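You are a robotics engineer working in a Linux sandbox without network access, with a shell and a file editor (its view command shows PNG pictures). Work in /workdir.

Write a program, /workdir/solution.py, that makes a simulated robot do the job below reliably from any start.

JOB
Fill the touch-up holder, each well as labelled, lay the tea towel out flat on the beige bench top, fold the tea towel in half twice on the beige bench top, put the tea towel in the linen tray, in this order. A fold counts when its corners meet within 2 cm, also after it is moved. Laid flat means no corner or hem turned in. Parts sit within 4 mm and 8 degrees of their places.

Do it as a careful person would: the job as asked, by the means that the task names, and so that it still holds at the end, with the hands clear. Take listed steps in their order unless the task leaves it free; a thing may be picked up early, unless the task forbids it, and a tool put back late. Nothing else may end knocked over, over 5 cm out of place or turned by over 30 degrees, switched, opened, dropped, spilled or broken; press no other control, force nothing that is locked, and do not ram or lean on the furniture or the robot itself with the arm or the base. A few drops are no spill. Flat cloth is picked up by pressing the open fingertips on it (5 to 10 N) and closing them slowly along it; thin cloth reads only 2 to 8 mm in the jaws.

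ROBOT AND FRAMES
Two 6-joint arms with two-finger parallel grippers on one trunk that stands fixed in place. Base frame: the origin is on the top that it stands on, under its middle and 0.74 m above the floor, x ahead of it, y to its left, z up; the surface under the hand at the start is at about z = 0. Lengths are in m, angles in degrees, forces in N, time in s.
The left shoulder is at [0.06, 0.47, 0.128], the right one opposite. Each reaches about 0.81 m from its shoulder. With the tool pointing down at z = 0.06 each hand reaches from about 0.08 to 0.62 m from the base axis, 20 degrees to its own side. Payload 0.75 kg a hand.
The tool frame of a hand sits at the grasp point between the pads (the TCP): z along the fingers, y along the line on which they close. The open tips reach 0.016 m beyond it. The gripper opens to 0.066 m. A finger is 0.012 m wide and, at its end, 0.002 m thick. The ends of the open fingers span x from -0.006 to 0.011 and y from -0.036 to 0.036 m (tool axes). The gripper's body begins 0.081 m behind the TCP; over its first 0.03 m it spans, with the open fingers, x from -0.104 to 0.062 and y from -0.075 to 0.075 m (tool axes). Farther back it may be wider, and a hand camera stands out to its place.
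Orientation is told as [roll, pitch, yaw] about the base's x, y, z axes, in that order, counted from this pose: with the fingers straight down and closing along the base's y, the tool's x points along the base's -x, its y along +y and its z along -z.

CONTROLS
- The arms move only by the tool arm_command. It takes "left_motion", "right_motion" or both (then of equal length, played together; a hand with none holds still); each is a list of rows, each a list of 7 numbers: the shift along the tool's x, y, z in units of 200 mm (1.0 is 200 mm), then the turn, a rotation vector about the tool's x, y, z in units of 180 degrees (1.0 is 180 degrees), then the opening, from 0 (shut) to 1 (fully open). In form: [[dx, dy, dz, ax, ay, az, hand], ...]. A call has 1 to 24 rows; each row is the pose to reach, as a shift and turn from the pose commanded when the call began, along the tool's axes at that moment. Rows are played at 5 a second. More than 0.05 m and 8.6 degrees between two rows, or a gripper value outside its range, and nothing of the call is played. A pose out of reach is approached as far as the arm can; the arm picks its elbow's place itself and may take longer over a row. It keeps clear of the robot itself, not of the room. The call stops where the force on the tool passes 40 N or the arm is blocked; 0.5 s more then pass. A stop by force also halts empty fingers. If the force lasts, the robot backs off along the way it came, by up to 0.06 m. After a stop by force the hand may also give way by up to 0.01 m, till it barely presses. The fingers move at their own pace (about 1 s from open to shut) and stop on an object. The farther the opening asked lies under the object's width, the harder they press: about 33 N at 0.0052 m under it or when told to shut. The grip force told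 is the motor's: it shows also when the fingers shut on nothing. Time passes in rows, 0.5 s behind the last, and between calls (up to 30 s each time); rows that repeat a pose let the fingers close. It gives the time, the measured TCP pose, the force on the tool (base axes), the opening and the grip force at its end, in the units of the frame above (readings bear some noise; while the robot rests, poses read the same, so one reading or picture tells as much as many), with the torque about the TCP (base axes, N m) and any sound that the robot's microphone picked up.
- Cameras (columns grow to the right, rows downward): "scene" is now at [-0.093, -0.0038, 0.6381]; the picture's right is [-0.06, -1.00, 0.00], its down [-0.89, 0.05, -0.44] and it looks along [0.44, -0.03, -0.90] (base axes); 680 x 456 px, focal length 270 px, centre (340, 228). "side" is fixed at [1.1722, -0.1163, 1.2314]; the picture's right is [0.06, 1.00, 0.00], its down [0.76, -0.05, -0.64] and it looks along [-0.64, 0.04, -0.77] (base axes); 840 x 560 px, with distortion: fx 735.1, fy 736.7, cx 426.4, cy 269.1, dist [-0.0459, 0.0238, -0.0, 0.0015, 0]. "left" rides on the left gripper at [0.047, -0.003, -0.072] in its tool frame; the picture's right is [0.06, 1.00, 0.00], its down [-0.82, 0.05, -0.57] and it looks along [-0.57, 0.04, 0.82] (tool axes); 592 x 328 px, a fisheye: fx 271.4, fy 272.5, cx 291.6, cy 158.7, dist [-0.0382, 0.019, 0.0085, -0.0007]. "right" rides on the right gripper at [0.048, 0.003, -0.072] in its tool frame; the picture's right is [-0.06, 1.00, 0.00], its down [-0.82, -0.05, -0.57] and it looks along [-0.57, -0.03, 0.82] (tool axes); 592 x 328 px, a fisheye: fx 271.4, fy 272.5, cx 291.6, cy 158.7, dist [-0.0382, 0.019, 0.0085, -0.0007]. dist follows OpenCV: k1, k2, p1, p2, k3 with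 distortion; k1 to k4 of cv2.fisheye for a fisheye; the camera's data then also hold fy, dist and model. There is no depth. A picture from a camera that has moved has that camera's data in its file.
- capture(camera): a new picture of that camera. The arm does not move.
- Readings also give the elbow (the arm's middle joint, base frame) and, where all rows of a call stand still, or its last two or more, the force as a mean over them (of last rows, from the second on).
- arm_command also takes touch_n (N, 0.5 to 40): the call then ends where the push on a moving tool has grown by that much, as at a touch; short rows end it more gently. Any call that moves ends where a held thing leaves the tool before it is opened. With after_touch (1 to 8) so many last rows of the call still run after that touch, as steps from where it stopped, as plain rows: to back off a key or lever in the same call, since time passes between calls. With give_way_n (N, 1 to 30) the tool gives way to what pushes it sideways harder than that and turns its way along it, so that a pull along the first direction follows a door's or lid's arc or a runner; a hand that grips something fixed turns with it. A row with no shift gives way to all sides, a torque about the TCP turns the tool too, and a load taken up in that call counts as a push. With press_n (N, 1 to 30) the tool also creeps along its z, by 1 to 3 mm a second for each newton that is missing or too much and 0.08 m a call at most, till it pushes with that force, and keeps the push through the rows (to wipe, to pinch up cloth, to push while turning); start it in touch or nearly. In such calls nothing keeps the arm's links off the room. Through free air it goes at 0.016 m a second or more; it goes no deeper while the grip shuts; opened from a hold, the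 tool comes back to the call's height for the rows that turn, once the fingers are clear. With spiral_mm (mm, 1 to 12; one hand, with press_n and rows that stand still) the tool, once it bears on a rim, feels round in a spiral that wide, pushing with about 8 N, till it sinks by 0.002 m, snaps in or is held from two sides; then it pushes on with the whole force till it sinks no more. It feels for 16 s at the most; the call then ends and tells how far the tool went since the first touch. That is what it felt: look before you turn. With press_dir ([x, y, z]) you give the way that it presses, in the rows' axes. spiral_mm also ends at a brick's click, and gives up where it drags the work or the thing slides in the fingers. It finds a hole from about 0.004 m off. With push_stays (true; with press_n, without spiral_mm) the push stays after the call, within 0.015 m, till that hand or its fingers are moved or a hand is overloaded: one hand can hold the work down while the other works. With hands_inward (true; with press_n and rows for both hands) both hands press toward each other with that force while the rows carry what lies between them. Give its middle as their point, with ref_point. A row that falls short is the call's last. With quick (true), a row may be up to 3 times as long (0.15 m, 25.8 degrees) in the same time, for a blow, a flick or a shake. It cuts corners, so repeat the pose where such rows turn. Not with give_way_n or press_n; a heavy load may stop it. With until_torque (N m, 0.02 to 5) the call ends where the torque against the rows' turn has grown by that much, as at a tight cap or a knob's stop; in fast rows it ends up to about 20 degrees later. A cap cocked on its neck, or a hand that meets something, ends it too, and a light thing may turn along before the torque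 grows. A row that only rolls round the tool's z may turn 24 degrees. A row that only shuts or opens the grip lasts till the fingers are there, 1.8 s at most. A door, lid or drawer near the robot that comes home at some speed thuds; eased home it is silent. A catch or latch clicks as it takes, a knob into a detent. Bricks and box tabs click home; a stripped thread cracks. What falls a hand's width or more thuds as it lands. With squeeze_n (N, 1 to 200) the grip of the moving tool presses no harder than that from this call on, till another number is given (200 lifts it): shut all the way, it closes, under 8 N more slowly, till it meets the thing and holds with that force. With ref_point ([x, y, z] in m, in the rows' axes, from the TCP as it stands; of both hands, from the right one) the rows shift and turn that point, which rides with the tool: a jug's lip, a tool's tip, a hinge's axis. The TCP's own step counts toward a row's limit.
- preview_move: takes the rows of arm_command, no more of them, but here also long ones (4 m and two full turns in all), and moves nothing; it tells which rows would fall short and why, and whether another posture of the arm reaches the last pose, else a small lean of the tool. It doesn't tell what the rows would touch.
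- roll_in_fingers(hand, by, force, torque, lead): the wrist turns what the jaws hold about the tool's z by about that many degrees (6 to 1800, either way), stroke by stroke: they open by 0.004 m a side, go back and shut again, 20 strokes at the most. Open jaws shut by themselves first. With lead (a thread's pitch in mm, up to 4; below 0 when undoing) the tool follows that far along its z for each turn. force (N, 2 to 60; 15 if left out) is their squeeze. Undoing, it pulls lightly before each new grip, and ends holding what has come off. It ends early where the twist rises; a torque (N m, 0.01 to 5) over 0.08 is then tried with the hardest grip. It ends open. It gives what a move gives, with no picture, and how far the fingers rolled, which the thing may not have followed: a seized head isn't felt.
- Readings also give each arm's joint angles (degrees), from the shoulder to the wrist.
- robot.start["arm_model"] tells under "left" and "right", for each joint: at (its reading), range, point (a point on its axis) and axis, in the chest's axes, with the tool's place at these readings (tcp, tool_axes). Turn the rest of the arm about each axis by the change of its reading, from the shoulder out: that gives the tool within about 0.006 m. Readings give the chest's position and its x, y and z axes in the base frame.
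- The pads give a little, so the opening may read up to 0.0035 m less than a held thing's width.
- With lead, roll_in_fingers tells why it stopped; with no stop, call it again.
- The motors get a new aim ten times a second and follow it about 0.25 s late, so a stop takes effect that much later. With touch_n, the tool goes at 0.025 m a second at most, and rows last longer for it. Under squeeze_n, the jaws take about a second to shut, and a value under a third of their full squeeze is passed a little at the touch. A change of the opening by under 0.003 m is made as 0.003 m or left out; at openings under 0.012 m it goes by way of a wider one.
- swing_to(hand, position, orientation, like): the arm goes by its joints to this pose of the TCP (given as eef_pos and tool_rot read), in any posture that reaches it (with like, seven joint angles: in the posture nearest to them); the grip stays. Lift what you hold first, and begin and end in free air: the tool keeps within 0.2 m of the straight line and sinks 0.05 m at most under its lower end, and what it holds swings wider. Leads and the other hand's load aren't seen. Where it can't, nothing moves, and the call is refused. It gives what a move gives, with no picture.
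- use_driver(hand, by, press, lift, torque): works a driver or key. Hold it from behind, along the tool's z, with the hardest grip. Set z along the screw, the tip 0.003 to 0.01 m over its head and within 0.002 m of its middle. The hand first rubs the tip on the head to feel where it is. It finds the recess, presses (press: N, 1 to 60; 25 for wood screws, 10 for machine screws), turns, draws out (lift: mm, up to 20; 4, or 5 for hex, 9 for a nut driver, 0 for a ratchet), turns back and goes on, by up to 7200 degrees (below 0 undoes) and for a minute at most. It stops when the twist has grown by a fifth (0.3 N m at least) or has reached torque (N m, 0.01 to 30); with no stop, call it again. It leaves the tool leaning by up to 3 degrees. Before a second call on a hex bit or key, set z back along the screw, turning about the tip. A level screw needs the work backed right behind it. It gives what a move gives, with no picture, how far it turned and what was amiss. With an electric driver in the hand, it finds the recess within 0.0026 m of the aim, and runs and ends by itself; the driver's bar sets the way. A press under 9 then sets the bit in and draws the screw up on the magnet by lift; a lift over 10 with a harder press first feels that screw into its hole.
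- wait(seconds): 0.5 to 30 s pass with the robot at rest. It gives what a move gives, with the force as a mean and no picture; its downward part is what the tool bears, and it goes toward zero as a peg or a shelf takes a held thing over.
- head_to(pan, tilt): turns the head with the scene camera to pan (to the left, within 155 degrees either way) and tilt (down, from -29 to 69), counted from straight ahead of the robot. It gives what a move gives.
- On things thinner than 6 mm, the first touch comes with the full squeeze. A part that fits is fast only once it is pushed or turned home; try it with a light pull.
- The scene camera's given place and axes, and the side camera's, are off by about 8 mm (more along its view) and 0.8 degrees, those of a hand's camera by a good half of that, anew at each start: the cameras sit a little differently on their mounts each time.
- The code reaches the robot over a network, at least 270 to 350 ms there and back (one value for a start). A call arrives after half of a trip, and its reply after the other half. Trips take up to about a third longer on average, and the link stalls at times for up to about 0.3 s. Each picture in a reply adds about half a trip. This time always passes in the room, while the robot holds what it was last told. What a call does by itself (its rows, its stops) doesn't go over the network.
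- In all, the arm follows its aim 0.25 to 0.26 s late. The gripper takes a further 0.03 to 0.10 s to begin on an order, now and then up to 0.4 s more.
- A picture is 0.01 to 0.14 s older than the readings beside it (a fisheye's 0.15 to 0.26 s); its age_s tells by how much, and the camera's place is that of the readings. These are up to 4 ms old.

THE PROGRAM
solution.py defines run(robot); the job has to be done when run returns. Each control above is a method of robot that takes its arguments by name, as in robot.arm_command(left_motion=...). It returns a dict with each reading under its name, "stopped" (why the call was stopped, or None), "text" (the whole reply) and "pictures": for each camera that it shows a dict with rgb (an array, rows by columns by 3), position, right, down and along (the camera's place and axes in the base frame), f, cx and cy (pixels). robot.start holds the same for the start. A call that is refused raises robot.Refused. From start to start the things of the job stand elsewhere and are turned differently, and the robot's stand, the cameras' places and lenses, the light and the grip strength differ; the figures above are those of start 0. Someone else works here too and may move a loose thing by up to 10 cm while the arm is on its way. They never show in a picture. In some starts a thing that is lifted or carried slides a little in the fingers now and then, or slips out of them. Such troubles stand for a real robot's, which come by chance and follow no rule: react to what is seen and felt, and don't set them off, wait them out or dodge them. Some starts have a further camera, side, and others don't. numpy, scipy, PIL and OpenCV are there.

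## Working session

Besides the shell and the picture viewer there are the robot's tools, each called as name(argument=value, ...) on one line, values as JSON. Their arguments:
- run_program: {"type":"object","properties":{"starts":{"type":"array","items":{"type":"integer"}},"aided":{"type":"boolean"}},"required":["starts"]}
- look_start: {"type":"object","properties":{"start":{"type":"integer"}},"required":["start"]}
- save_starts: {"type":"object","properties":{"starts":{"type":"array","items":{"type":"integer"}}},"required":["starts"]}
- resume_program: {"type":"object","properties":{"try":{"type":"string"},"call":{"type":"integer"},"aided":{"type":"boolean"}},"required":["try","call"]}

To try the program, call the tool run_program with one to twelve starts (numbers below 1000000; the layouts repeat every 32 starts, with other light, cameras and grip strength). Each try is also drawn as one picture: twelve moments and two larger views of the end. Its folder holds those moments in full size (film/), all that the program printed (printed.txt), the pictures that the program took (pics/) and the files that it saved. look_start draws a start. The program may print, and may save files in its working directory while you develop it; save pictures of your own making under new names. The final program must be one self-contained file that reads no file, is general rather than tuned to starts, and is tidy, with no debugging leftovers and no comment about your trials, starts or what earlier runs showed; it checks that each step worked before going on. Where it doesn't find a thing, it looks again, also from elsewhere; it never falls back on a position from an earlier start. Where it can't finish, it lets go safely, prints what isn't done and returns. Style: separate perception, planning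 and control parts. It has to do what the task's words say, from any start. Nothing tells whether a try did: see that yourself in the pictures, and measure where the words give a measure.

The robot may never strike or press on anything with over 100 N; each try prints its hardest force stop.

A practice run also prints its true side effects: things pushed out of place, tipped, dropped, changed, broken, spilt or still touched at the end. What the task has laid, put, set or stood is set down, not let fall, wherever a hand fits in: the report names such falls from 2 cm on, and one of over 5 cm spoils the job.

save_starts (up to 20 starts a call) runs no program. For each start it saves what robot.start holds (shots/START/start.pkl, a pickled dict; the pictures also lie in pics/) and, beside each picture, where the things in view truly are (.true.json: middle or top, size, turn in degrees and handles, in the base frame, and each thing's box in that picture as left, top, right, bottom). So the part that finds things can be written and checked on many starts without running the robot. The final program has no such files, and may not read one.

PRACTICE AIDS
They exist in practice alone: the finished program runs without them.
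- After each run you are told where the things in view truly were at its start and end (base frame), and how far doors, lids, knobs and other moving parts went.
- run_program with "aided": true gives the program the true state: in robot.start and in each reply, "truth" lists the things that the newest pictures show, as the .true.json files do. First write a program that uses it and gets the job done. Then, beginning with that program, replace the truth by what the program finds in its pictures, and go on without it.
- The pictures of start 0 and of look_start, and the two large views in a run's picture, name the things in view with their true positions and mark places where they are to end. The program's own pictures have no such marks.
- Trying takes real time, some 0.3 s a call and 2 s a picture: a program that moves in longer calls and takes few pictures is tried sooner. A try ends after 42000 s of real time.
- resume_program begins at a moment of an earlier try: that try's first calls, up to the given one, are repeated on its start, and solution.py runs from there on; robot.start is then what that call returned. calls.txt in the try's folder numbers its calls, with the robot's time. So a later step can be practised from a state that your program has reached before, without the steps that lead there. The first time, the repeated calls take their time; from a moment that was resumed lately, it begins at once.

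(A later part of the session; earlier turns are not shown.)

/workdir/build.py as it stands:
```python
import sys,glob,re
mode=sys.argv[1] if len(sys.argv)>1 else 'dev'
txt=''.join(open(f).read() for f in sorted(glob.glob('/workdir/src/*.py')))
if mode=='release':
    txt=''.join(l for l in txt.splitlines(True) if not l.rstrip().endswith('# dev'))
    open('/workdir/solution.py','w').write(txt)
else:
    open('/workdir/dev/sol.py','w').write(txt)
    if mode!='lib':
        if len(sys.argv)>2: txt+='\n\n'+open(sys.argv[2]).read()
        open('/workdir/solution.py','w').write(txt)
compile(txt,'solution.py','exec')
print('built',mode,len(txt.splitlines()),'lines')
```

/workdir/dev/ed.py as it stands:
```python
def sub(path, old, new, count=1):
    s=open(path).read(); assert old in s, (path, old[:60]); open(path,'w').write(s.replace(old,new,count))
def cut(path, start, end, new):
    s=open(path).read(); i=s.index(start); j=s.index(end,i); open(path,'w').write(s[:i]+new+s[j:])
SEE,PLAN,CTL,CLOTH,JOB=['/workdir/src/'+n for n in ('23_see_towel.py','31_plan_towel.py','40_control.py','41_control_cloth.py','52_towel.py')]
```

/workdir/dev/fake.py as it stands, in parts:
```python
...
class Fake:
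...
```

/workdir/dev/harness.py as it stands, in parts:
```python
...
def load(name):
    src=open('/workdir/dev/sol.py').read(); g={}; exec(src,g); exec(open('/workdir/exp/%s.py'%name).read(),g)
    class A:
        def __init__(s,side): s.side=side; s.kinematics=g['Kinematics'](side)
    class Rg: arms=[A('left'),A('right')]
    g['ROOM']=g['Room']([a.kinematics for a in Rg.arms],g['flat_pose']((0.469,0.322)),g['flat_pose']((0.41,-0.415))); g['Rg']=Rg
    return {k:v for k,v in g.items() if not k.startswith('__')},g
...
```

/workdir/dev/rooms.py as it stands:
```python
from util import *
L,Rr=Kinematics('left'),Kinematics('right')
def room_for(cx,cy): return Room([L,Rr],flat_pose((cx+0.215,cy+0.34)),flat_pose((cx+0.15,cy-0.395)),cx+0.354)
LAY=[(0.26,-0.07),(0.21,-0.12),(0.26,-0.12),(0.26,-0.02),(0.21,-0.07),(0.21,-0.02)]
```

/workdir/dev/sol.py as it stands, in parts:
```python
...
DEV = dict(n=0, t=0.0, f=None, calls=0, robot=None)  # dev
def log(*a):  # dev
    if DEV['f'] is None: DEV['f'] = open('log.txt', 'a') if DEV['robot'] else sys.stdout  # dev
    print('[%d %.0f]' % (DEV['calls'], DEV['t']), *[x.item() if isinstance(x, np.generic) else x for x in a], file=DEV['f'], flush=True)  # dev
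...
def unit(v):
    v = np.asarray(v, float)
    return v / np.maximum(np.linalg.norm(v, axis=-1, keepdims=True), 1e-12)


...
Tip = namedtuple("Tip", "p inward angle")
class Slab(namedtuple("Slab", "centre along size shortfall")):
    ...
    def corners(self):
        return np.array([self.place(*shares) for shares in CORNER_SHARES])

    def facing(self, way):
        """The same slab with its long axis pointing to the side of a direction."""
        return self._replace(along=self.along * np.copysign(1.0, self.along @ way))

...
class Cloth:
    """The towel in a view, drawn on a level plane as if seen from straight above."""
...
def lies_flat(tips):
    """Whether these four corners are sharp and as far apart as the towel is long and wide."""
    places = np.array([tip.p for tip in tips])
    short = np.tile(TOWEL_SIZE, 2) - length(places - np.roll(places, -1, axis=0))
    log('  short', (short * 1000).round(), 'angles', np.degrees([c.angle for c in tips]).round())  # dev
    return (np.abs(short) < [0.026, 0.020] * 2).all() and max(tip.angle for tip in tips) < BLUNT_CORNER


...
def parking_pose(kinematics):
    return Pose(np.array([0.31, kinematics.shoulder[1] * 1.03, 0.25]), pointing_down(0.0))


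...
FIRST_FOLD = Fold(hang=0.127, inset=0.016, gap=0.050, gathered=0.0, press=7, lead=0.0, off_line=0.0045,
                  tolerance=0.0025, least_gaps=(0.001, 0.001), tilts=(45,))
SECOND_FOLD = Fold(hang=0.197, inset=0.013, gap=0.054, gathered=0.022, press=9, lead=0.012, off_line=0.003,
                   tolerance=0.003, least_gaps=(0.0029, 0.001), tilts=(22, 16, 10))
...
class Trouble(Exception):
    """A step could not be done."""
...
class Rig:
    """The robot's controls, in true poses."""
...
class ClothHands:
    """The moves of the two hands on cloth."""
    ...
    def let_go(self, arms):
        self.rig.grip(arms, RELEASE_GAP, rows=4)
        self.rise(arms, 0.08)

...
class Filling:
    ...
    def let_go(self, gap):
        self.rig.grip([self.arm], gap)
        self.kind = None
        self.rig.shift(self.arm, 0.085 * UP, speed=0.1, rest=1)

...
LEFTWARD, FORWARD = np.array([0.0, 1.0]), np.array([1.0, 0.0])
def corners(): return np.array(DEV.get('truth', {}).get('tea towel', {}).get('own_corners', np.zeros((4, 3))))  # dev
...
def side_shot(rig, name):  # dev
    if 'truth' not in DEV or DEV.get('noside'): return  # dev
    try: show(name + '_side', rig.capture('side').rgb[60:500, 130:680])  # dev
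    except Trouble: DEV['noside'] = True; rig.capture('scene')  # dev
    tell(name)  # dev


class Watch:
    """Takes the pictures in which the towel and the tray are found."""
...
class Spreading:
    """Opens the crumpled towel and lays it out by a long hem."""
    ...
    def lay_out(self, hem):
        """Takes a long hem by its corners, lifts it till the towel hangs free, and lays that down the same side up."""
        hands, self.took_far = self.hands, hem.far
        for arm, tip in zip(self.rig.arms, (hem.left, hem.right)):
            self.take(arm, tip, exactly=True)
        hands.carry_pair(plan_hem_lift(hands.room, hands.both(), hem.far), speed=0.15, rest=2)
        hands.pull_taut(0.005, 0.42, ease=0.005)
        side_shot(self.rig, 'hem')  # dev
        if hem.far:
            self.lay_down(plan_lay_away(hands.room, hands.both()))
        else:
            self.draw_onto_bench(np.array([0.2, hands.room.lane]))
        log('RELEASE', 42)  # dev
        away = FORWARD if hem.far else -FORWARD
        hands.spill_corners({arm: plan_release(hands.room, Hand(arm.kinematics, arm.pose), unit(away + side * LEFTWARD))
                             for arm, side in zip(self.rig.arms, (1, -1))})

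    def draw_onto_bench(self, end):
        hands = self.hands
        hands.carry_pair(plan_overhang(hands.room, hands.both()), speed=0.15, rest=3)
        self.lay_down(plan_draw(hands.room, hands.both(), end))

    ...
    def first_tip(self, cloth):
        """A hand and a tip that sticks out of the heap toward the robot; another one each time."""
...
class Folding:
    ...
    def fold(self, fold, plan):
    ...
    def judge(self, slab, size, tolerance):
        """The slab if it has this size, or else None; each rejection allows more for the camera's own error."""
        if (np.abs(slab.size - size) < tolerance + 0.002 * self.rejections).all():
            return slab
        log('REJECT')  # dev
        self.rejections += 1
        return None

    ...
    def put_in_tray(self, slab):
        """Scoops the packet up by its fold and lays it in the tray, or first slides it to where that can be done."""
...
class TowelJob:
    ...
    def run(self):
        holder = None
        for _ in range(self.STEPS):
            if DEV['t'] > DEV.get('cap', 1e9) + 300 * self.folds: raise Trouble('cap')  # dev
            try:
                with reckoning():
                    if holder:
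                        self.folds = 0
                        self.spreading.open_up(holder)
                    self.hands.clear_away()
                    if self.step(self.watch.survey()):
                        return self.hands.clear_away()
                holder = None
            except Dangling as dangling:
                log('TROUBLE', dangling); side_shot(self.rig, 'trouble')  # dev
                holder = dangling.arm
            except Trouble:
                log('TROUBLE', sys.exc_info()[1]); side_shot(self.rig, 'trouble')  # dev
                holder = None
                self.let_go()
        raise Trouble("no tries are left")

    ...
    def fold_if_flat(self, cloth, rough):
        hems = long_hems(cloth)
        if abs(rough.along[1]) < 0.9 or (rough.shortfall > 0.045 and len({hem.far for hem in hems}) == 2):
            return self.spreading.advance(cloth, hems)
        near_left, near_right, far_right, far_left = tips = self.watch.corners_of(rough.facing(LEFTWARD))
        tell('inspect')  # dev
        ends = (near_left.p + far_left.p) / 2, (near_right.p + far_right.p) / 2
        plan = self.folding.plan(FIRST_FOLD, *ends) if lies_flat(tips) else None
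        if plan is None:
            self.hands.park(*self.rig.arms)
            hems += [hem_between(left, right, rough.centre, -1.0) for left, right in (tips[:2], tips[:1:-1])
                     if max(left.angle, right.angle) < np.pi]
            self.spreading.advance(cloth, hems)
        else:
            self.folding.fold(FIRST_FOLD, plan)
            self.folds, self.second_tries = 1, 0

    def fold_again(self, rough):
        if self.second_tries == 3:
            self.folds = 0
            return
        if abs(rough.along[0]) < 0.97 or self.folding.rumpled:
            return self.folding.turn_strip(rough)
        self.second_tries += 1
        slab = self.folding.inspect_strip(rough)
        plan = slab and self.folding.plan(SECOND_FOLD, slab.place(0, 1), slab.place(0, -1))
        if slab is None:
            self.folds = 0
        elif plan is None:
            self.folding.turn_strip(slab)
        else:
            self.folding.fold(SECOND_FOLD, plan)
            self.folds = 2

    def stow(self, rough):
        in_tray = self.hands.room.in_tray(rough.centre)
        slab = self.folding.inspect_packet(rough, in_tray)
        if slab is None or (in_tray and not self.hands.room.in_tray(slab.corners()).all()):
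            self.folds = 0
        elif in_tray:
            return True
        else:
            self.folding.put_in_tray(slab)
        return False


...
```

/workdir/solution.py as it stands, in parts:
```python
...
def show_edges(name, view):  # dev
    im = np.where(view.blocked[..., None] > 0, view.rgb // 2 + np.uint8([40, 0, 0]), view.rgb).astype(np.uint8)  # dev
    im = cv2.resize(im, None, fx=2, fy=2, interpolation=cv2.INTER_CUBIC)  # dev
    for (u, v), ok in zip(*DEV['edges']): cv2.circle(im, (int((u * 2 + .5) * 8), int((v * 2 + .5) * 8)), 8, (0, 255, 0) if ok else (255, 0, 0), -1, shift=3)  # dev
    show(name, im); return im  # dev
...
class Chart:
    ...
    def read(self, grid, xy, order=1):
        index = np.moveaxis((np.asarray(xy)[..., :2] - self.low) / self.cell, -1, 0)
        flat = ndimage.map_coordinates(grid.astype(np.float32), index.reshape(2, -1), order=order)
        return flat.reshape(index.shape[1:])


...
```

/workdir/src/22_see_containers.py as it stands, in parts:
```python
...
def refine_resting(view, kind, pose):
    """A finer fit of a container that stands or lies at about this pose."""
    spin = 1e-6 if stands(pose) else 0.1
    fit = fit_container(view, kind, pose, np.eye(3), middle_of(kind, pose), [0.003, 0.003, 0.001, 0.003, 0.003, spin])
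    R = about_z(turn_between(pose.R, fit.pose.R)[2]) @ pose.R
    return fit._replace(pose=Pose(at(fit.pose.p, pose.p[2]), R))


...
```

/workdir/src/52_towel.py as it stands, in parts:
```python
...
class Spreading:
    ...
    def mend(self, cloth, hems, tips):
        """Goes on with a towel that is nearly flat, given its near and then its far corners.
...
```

```bash
cd /workdir; cat src/00_head.py; grep -v "# dev" src/51_fill.py | sed -n '95,200p'; cat dev/fake.py | head -40
```

```text
"""Fill the touch-up holder, lay the tea towel flat, fold it twice and put it in the linen tray.

The file has five parts: geometry, perception, planning, control and the job itself.
Lengths are in metres and angles in radians unless a name or a call says degrees.
"""
import contextlib
import copy
import functools
import itertools
import re
from collections import defaultdict, namedtuple

import cv2
import numpy as np
from scipy import ndimage
from scipy.optimize import least_squares
from scipy.spatial import cKDTree
from scipy.spatial.transform import Rotation
import os, pickle, sys, time  # dev
np.set_printoptions(suppress=True, precision=4, linewidth=200, legacy='1.25')  # dev
DEV = dict(n=0, t=0.0, f=None, calls=0, robot=None)  # dev
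def log(*a):  # dev
    if DEV['f'] is None: DEV['f'] = open('log.txt', 'a') if DEV['robot'] else sys.stdout  # dev
    print('[%d %.0f]' % (DEV['calls'], DEV['t']), *[x.item() if isinstance(x, np.generic) else x for x in a], file=DEV['f'], flush=True)  # dev
def dump(name, obj):  # dev
    if DEV['robot']: pickle.dump(obj, open('d%04d_%s.pkl' % (DEV['calls'], name), 'wb'))  # dev
def show(name, rgb):  # dev
    if DEV['robot']: cv2.imwrite('v%04d_%s.jpg' % (DEV['calls'], name), np.ascontiguousarray(rgb[..., ::-1]))  # dev
def show_edges(name, view):  # dev
    im = np.where(view.blocked[..., None] > 0, view.rgb // 2 + np.uint8([40, 0, 0]), view.rgb).astype(np.uint8)  # dev
    im = cv2.resize(im, None, fx=2, fy=2, interpolation=cv2.INTER_CUBIC)  # dev
    for (u, v), ok in zip(*DEV['edges']): cv2.circle(im, (int((u * 2 + .5) * 8), int((v * 2 + .5) * 8)), 8, (0, 255, 0) if ok else (255, 0, 0), -1, shift=3)  # dev
    show(name, im); return im  # dev
def view_state(v): return {k: (tuple(x) if isinstance(x, Pose) else x) for k, x in vars(v).items() if k != 'colour'}  # dev

    def __init__(self, rig, holder, bench):
        self.rig, self.arm, self.kinematics = rig, rig.left, rig.left.kinematics
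        self.stock = Stock([arm.kinematics for arm in rig.arms], holder, bench)
        self.kind = self.held = None

    def run(self):
        for _ in range(self.ROUNDS):
            self.seat_all_found()
            if len(self.stock.seated) == len(KINDS):
                return park(self.rig, self.arm)
        raise Trouble("a container was not found or could not be set in its well")

    def seat_all_found(self):
        failures = dict.fromkeys(KINDS, 0)
        self.look_round()
        while any(failures[kind] < self.TRIES for kind in self.stock.loose):
            kind = self.next_kind(failures)
            try:
                with reckoning():
                    self.handle(kind)
            except Trouble as trouble:
                failures[kind] += 1
                self.stock.astray.add(kind)
                self.empty_hand()
                self.look_round()

    def undone(self):
        return [f"setting the {kind.name} in its well" for kind in KINDS if kind not in self.stock.seated] + TOWEL_STEPS

    def withdraw(self):
        """Sets down what the hand holds and takes it to the side."""
        with contextlib.suppress(Trouble), reckoning():
            self.empty_hand()
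            park(self.rig, self.arm)

    def handle(self, kind):
        """Takes a container to its well or, if it lies, to where it can stand."""
        self.look_at(kind)
        if self.stock.in_own_well(kind):
            del self.stock.loose[kind]
            return self.check_seated(kind)
        standing = stands(self.stock.loose[kind])
        self.take(kind)
        if standing:
            setting = self.carry_to_well()
            self.insert(setting.pose.R)
            self.let_go(setting.gap)
            self.check_seated(kind)
        else:
            self.set_aside()
            raise Trouble(f"the {kind.name} has to be taken anew")

    # Finding and choosing

    def look_round(self):
        """Surveys the bench with the head camera, and with the hand's camera while containers are missing."""
        park(self.rig, self.arm)
        view = self.rig.overview()
        self.stock.survey(view)
        self.stock.astray.update(self.stock.missing())
        for spot in at(self.SEARCH_SPOTS, 0.0):
            if self.stock.missing():
                for pose in calibration_poses(self.kinematics, spot, 1):
                    self.cross_to(pose, gap=FULL_GAP)
                    self.stock.update_near(self.rig.look(self.arm), spot)

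    def plan(self, kind):
        obstacles, container = self.stock.obstacles(without=kind), self.stock.loose[kind]
        if stands(container):
            return plan_grasp(self.kinematics, obstacles, kind, container, self.stock.seat(kind))
        return plan_righting(self.kinematics, obstacles, kind, container)

    def next_kind(self, failures):
        """A container that has fallen onto the holder, or else the lowest that the hand has room to take."""
        rooms, loose = {}, self.stock.loose
        for kind in sorted(loose, key=lambda kind: (failures[kind] // 2, loose[kind].p[2] < HOLDER_TOP, kind.height)):
            if failures[kind] < self.TRIES:
                grasp = self.plan(kind)
                room = grasp.clearance if grasp else -1.0
                if room > (0.007 if loose[kind].p[2] < HOLDER_TOP else -0.003):
                    return kind
                rooms[kind] = room - 0.005 * failures[kind]
        return max(rooms, key=rooms.get)

    # Taking and leaving a container

    def cross_to(self, goal, **options):
        load = container_parts(self.kind, self.held) if self.kind else []
        points = np.vstack([hand_skin(round(max(self.arm.gap, options.get("gap", 0.0)), 3))] + load)
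        route = plan_crossing(self.kinematics, self.stock.obstacles(), points, self.arm.pose, goal)
        if self.rig.move(self.arm, *route, rest=1, **options):
            raise Trouble("the arm was stopped on its way")
        self.rig.regain_command(self.arm)

    def look_at(self, kind):
        """Looks at the container from above, and again while it is not where it was thought to be."""
        for _ in range(3):
            grasp, before = self.plan(kind), self.stock.loose[kind]
            if grasp and stands(before):
                poses = [raised(grasp.pose, 0.16)]
            else:
                poses = calibration_poses(self.kinematics, middle_of(kind, before), 1)
            if not poses:
                raise Trouble(f"the {kind.name} is out of reach")
            self.cross_to(poses[0], gap=FULL_GAP)
from rooms import *
import sol
class Fake:
    class Refused(Exception): pass
    def __init__(s,poses):
        s.k=dict(left=L,right=Rr); s.p=dict(zip(s.k,poses)); s.g=dict(left=0.002,right=0.002); s.start=s.reply(); s.n=0
    def reply(s):
        r=dict(stopped=None)
        for a,k in s.k.items():
            p=s.p[a]; r.update({a+'_eef_pos':p.p,a+'_tool_rot':Rotation.from_matrix(p.R@FINGERS_DOWN).as_euler('xyz',degrees=True),a+'_joint angles':k.to_readings(k.inverse(p)),a+'_finger_gap':s.g[a],a+'_contact_force':[0,0,8],a+'_ft_torque':[0,0,0]})
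        return r
    def arm_command(s,**kw):
        json.dumps(kw)
        for a in s.k:
            rows=kw.get(a+'_motion')
            if rows:
                b=q=s.p[a]
                for r in rows:
                    n=compose(b,Pose(np.array(r[:3])*0.2,turn(np.array(r[3:6])*np.pi))); assert length(n.p-q.p)<0.05 and length(turn_between(q.R,n.R))<np.radians(8.6); q=n
                s.p[a]=q; s.g[a]=max(0.002,r[6]*FULL_GAP); print(a,len(rows),tip_of(q).round(3),q.R[:,2].round(2),round(s.g[a],3))
        return s.reply()
    def swing_to(s,**kw): json.dumps(kw); return s.reply()
if __name__=='__main__':
    room=room_for(0.21,-0.12)
    ps=[reaching(k,np.array([0.492,room.lane+side*0.181,0.038]),pointing_down(side*np.pi/4-side*np.pi/2)) for k,side in ((L,1),(Rr,-1))]
    rig=Rig(Fake(ps)); DEV['robot']=None; h=ClothHands(rig); h.room=room
    h.spill_corners({arm: plan_release(room, Hand(arm.kinematics, arm.pose), unit(FORWARD + side * LEFTWARD)) for arm, side in zip(rig.arms, (1, -1))})
    h.park(*rig.arms)
```

```bash
cd /workdir/dev; cat > e_2.py <<'E'
from ed import *
sub('/workdir/src/51_fill.py','''                failures[kind] += 1
''','''                print(f"Looking again, as {trouble}.")
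                failures[kind] += 1
''')
cut(JOB,"            except Dangling as dangling:","        raise Trouble(\"no tries are left\")",'''            except Trouble as trouble:
                log('TROUBLE', trouble); side_shot(self.rig, 'trouble')  # dev
                print(f"Taking the towel anew, as {trouble}.")
                holder = trouble.arm if isinstance(trouble, Dangling) else None
                if not holder:
                    self.let_go()
''')
sub(JOB,'''        hands, self.took_far = self.hands, hem.far
''','''        print(f"Laying the towel out by its {'far' if hem.far else 'near'} hem.")
        hands, self.took_far = self.hands, hem.far
''')
sub(JOB,'''        hands = self.hands
        self.lays, self.took_far, self.tucked''','''        print("Opening the towel up.")
        hands = self.hands
        self.lays, self.took_far, self.tucked''')
sub(JOB,'''        log('REJECT')  # dev
''','''        log('REJECT')  # dev
        print(f"The layers do not lie on each other: the piece measures {slab.size[0]:.3f} by {slab.size[1]:.3f} m.")
''')
sub(JOB,'''            self.folding.fold(FIRST_FOLD, plan)
''','''            print("The towel lies flat; folding it.")
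            self.folding.fold(FIRST_FOLD, plan)
''')
sub(JOB,'''            self.folding.fold(SECOND_FOLD, plan)
''','''            print("The first fold is even; folding again.")
            self.folding.fold(SECOND_FOLD, plan)
''')
sub(JOB,'''            self.folding.put_in_tray(slab)
''','''            print("The second fold is even; taking the towel to the tray.")
            self.folding.put_in_tray(slab)
''')
E
python3 e_2.py; cd ..; python3 build.py lib; cd dev; grep -n "def " util.py; cat > t_mend.py <<'E'
from rooms import *
from sol import *
from fake import Fake
import pickle,glob
for run,call in (('101_start84',693),('101_start88',559),('101_start82',350),('101_start90',292),('101_start85',239)):
    d=pickle.load(open('/workdir/runs/%s/d%04d_survey.pkl'%(run,call),'rb'))
    v=load_view(d['view']) if 'load_view' in globals() else None
    v.colour=d['colour'].astype(np.float32)
    cloth=Cloth(v,Watch.BENCH)
    room=room_for(0.26,-0.12 if '84' in run else -0.07)
    rig=Rig(Fake([parking_pose(L),parking_pose(Rr)])); DEV['robot']=None; h=ClothHands(rig); h.room=room
    s=Spreading(rig,h,None)
    arm,tip=s.first_tip(cloth); print(run,'area %.3f'%cloth.area,arm.side,tip.p)
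    s.lay_out=lambda hem: print('  lay',hem.far); s.take=lambda *a,**k: print('  take',a[0].side,a[1].p); s.open_up=lambda arm: print('  open')
    slab=cloth.slab().facing(LEFTWARD)
    if cloth.area>0.1:
        tips=[Tip(p,unit(slab.centre-p),np.radians(a)) for p,a in zip(slab.corners(),(100,150,100,100))]
        s.mend(cloth,[],tips); s.took_far=True; s.mend(cloth,[],tips)
print(lies_flat([Tip(np.array(p),None,1.8) for p in ((0,0.40),(0,0),(0.283,-0.015),(0.283,0.415))]),lies_flat([Tip(np.array(p),None,1.8) for p in ((0,0.40),(0,0),(0.283,0),(0.283,0.40))]))
for c in (-0.006,-0.002,0,0.004,0.008): print([(np.sign(c) * np.minimum(abs(c), f.off_line) + f.drift) * [1, -1] for f in (FIRST_FOLD,SECOND_FOLD)])
E
python3 t_mend.py 2>&1 | tail -40
```

```text
built lib 3334 lines
5:def start(s):
10:def rpy(v): return Rotation.from_euler('xyz',v,degrees=True).as_matrix()@FINGERS_DOWN
11:def montage(ims,cols,path='/workdir/tmp/a.png',scale=1,bgr=False):
19:def mkview(d):
24:def picfile(run,call):
Traceback (most recent call last):
  File "/workdir/dev/t_mend.py", line 8, in <module>
    v.colour=d['colour'].astype(np.float32)
    ^^^^^^^^
AttributeError: 'NoneType' object has no attribute 'colour' and no __dict__ for setting new attributes
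```

```bash
cd /workdir/dev; sed -i "s/v=load_view.*/v=mkview(d['view'])/" t_mend.py; python3 t_mend.py 2>&1 | cut -c1-200 | tail -40; cd ..; python3 build.py release; python3 -m pyflakes solution.py 2>&1 | head; awk 'length>120' solution.py | head; grep -n "DEV\|log(\|show(\|dump(\|side_shot\|tell(" solution.py | grep -v "np.log" | head; wc -l solution.py; python3 -c "import solution"
```

```text
101_start84 area 0.130 right [0.243 0.063]
[0 0]   hems [(-1.0, 1, 'corner 0 off [543.  75.] z 0', 'corner 0 off [ 549. -368.] z 0'), (-0.983, -1, 'corner 0 off [238.  71.] z 0', 'corner 0 off [ 245. -373.] z 0')]
  lay True
[0 0] TROUBLE tucked
[0 0]   hems []
  take right [0.243 0.063]
  open
101_start88 area 0.117 right [0.271 0.123]
[0 0]   hems [(-0.99, 1, 'corner 0 off [561. 134.] z 0', 'corner 0 off [ 557. -281.] z 0'), (-0.972, -1, 'corner 0 off [261. 136.] z 0', 'corner 0 off [ 257. -279.] z 0')]
  lay True
[0 0] TROUBLE tucked
[0 0]   hems []
  take right [0.271 0.123]
  open
101_start82 area 0.079 right [ 0.257 -0.343]
101_start90 area 0.073 right [ 0.186 -0.278]
101_start85 area 0.031 right [ 0.366 -0.142]
[0 0]   short [35. 12.  5. 12.] angles [103. 103. 103. 103.]
[0 0]   short [35. 12. 35. 12.] angles [103. 103. 103. 103.]
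True False
[array([-0.0045,  0.0045]), array([-0.0028,  0.003 ])]
[array([-0.002,  0.002]), array([0.0002, 0.002 ])]
[array([ 0., -0.]), array([ 0.0022, -0.    ])]
[array([ 0.004, -0.004]), array([ 0.0062, -0.003 ])]
[array([ 0.0045, -0.0045]), array([ 0.0072, -0.003 ])]
built release 3200 lines
python3.13: No module named pyflakes
3200 solution.py
```

```bash
cd /workdir; cat > dev/unused.py <<'E'
import ast,re,builtins,symtable
src=open('/workdir/solution.py').read(); t=ast.parse(src)
names=set()
for n in ast.walk(t):
    if isinstance(n,(ast.FunctionDef,ast.ClassDef)): names.add(n.name)
    if isinstance(n,ast.Name) and isinstance(n.ctx,ast.Store): names.add(n.id)
    if isinstance(n,ast.Attribute) and isinstance(n.ctx,ast.Store): names.add(n.attr)
    if isinstance(n,ast.alias): names.add(n.asname or n.name)
print('once',[n for n in names if len(re.findall(r'\b'+re.escape(n)+r'\b',src))<2])
for f in ast.walk(t):
    if isinstance(f,ast.FunctionDef):
        st={n.id for n in ast.walk(f) if isinstance(n,ast.Name) and isinstance(n.ctx,ast.Store)}|{a.arg for a in f.args.args}
        ld={n.id for n in ast.walk(f) if isinstance(n,ast.Name) and isinstance(n.ctx,ast.Load)}
        if st-ld-{'_','self'}: print('unused local',f.name,st-ld-{'_','self'})
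top=symtable.symtable(src,'s','exec'); G={s.get_name() for s in top.get_symbols() if s.is_assigned() or s.is_imported()}
def go(tb):
    for s in tb.get_symbols():
        if s.is_global() and s.get_name() not in G and not hasattr(builtins,s.get_name()): print('undefined',tb.get_name(),s.get_name())
    for c in tb.get_children(): go(c)
go(top)
print([l for l in src.split('\n') if re.search(r'\b(trial|start \d|earlier run|debug|TODO|truth)\b',l,re.I)])
print('blank runs',len(re.findall(r'\n\n\n\n',src)))
E
python3 dev/unused.py; cp solution.py tmp/release_a.py
```

```text
once ['foot_parts']
unused local holder_in_overview {'score'}
unused local calibrate {'score'}
unused local take {'share'}
[]
blank runs 0
```

```bash
cd /workdir; grep -n -A8 "def foot_parts" src/*.py; grep -n "score" src/21_see_holder.py src/50_setup.py | cut -c1-190; grep -n "share" src/51_fill.py | cut -c1-190
```

```text
src/20_see_base.py:48:def foot_parts(kinematics):
src/20_see_base.py-49-    foot = at(kinematics.shoulder, 0.0)
src/20_see_base.py-50-    return [foot + ring(FOOT_RADIUS, 0.01), foot + np.vstack([ring(0.075, 0.0), ring(0.07, 0.16)])]
src/20_see_base.py-51-
src/20_see_base.py-52-
src/20_see_base.py-53-def block(view, parts, margin=2):
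src/20_see_base.py-54-    """Marks these convex bodies, grown by a margin in pixels, as hiding what lies behind."""
src/20_see_base.py-55-    mask = np.zeros_like(view.blocked)
src/20_see_base.py-56-    for part in parts:
src/21_see_holder.py:66:        score = agreement / (possible + 0.15 * (weights ** 2).sum())
src/21_see_holder.py:67:        index = np.unravel_index(score.argmax(), score.shape)
src/21_see_holder.py:68:        if score[index] > best[0]:
src/21_see_holder.py:69:            best = (score[index], flat_pose(chart.low + cell * np.array(index) - stamp.low, yaw))
src/50_setup.py:44:            rough, score = search_holder(view, holder.p, 0.08, yaws, 0.003)
src/50_setup.py:45:            log('sighting', arm.side, arm.pose.p, (rough.p - holder.p) * 1000, score)  # dev
74:                log('  near', kind.name, fit.pose.p, '%.2f %.2f' % (score, fit.share), as_known, 'stands' if stands(pose) else np.degrees(heading(fit.pose.R[:, 2])))  # dev
75:                if fit.share > (0.4 if as_known else 0.55):
84:                                       (5, 3, 2, 1.5), share=0.55)
227:        container, share, _ = refine_resting(view, kind, container)
228:        log('  over', (container.p - known.p) * 1000, '%.2f %.2f' % (score, share)); show_edges('over', view)  # dev
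```

```bash
cd /workdir; grep -n "FOOT_RADIUS\|foot_parts" src/*.py | cut -c1-150; sed -n 36,56p src/50_setup.py | cut -c1-170; grep -n -A22 "def holder_in_overview" src/*.py | cut -c1-190; sed -n 218,236p src/51_fill.py | cut -c1-170
```

```text
src/20_see_base.py:9:FOOT_RADIUS = 0.115
src/20_see_base.py:48:def foot_parts(kinematics):
src/20_see_base.py:50:    return [foot + ring(FOOT_RADIUS, 0.01), foot + np.vstack([ring(0.075, 0.0), ring(0.07, 0.16)])]
src/30_plan.py:71:            columns += [(*kinematics.shoulder[:2], *size) for size in ((FOOT_RADIUS, 0.09), (0.06, 0.18))]
                break
        else:
            raise Trouble(f"the {arm.side} camera does not show the fingertips")
        mount = arm.mount
        for pose in poses:
            rig.move(arm, pose, rest=1)
            view = rig.look(arm)
            yaws = heading(holder.R[:, 0]) + np.radians(np.arange(-9, 10, 3))
            rough, score = search_holder(view, holder.p, 0.08, yaws, 0.003)
            log('sighting', arm.side, arm.pose.p, (rough.p - holder.p) * 1000, score)  # dev
            camera = camera_against_holder(view, rough, [0.01] * 3 + [0.05] * 3, (7, 5, 3, 2, 1.5))
            show_edges('cal', view)  # dev
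            if camera is not None:
                sightings.append(Sighting(arm.kinematics, arm.read, arm.joints, mount, camera))
                holder, solved = solve_calibration(sightings, holder)
                for each in rig.arms:
                    if each.kinematics in solved:
                        each.kinematics.joint_errors, each.mount = solved[each.kinematics]
        log(arm.side, 'joint errors', np.degrees(arm.kinematics.joint_errors), 'mount', arm.mount.p, 'holder', holder.p, np.degrees(heading(holder.R[:, 0])))  # dev
        park(rig, arm)
    return holder
src/22_see_containers.py:244:def holder_in_overview(view, seated=()):
src/22_see_containers.py-245-    """The holder's pose in a picture of the head camera, or None; seated are the kinds that stand in it."""
src/22_see_containers.py-246-    holder, score = search_holder(view, (0.3, 0.15), 0.35, np.radians(np.arange(0, 360, 4)), 0.006)
src/22_see_containers.py-247-    log('holder search', holder.p, np.degrees(heading(holder.R[:, 0])), score)  # dev
src/22_see_containers.py-248-    view = copy.copy(view)
src/22_see_containers.py-249-    view.blocked = view.blocked.copy()
src/22_see_containers.py-250-    block(view, [part for kind in seated for part in container_parts(kind, seat_in(holder, kind))], margin=1)
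src/22_see_containers.py-251-    camera = camera_against_holder(view, holder, [0.008] * 3 + [0.01, 0.01, 0.05], (3, 2, 1.5, 1), share=0.6)
src/22_see_containers.py-252-    return None if camera is None else holder_seen_from(view, camera)
        log('TAKE', kind.name, grasp.pose.p, 'clearance %.3f' % grasp.clearance, np.degrees(turn_between(FINGERS_DOWN, grasp.pose.R)).round())  # dev
        top = np.vstack(container_parts(kind, known))[:, 2].max()
        over = raised(grasp.pose, top + TIP_LENGTH + 0.014)
        if length(turn_between(arm.aim.R, over.R)) > 0.5:
            self.cross_to(raised(over, 0.16))
        rig.move(arm, raised(over, max(arm.aim.p[2], over.p[2] + 0.025)), gap=grasp.gap)
        rig.move(arm, over, speed=0.1)
        view = rig.look(arm)
        container, score = search_near(view, coloured_like(view, kind), kind, known, 0.005, 0.001)
        container, share, _ = refine_resting(view, kind, container)
        log('  over', (container.p - known.p) * 1000, '%.2f %.2f' % (score, share)); show_edges('over', view)  # dev
        if score < 0.25:
            raise Trouble(f"the {kind.name} is not where it was")
        goal = compose(container, relative(known, grasp.pose))
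        rig.home_in(arm, raised(goal, over.p[2] - 0.008), speed=0.06)
        if not rig.home_in(arm, goal, touch_n=9) and arm.pose.p[2] > goal.p[2] + 0.003:
            rig.home_in(arm, goal, touch_n=9)
        log('  at grasp', (arm.pose.p - goal.p) * 1000)  # dev
        if arm.pose.p[2] > goal.p[2] + 0.008:
```

```bash
cd /workdir/dev; cat > e_3.py <<'E'
from ed import *
cut('/workdir/src/20_see_base.py','def foot_parts','def block','')
sub('/workdir/src/50_setup.py','rough, score = search_holder','rough, _ = search_holder')
sub('/workdir/src/50_setup.py','* 1000, score)  # dev','* 1000, _)  # dev')
sub('/workdir/src/22_see_containers.py','holder, score = search_holder','holder, _ = search_holder')
sub('/workdir/src/22_see_containers.py','[:, 0])), score)  # dev','[:, 0])), _)  # dev')
sub('/workdir/src/51_fill.py','container, share, _ = refine_resting(view, kind, container)','container = refine_resting(view, kind, container).pose')
sub('/workdir/src/51_fill.py',"'%.2f %.2f' % (score, share)); show_edges('over'","'%.2f' % score); show_edges('over'")
E
python3 e_3.py; cd ..; grep -n "Fit = \|def refine_resting" -A1 src/*.py | cut -c1-150; grep -A16 "def refine_resting" src/22*.py | tail -8; python3 build.py release; python3 dev/unused.py; python3 -c "import solution"; cp solution.py tmp/release_a.py; cp -r src tmp/src_a
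```

```text
src/22_see_containers.py:8:Fit = namedtuple("Fit", "pose share support")
src/22_see_containers.py-9-
--
src/22_see_containers.py:187:def refine_resting(view, kind, pose):
src/22_see_containers.py-188-    """A finer fit of a container that stands or lies at about this pose."""
    """How ribbed a lying container looks where its cap should be."""
    round_it = heading(relative(pose, view.pose).p) + np.radians(np.arange(-50, 51))
    points = np.array([at(kind.radius * direction(round_it), kind.height - z) for z in np.arange(0.004, 0.012, 0.001)])
    light = view.sample(view.colour, view.project(placed(pose, points))).mean(axis=(0, 2))
    return np.median(np.abs(ndimage.gaussian_filter1d(light, 3.0, order=2)))


def right_way_round(view, kind, pose):
built release 3195 lines
once []
[]
blank runs 0
```

```bash
cd /workdir; sed -n 187,194p src/22_see_containers.py | cut -c1-160; grep -n "return Fit" src/*.py | cut -c1-160
```

```text
def refine_resting(view, kind, pose):
    """A finer fit of a container that stands or lies at about this pose."""
    spin = 1e-6 if stands(pose) else 0.1
    fit = fit_container(view, kind, pose, np.eye(3), middle_of(kind, pose), [0.003, 0.003, 0.001, 0.003, 0.003, spin])
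    R = about_z(turn_between(pose.R, fit.pose.R)[2]) @ pose.R
    return fit._replace(pose=Pose(at(fit.pose.p, pose.p[2]), R))


src/22_see_containers.py:129:        return Fit(pose, 0.0, 0)
src/22_see_containers.py:142:    return Fit(moved(x), fits.sum() / max(view.sees(uv).sum(), 0.4 * len(points)), (1 / crowding).sum())
```

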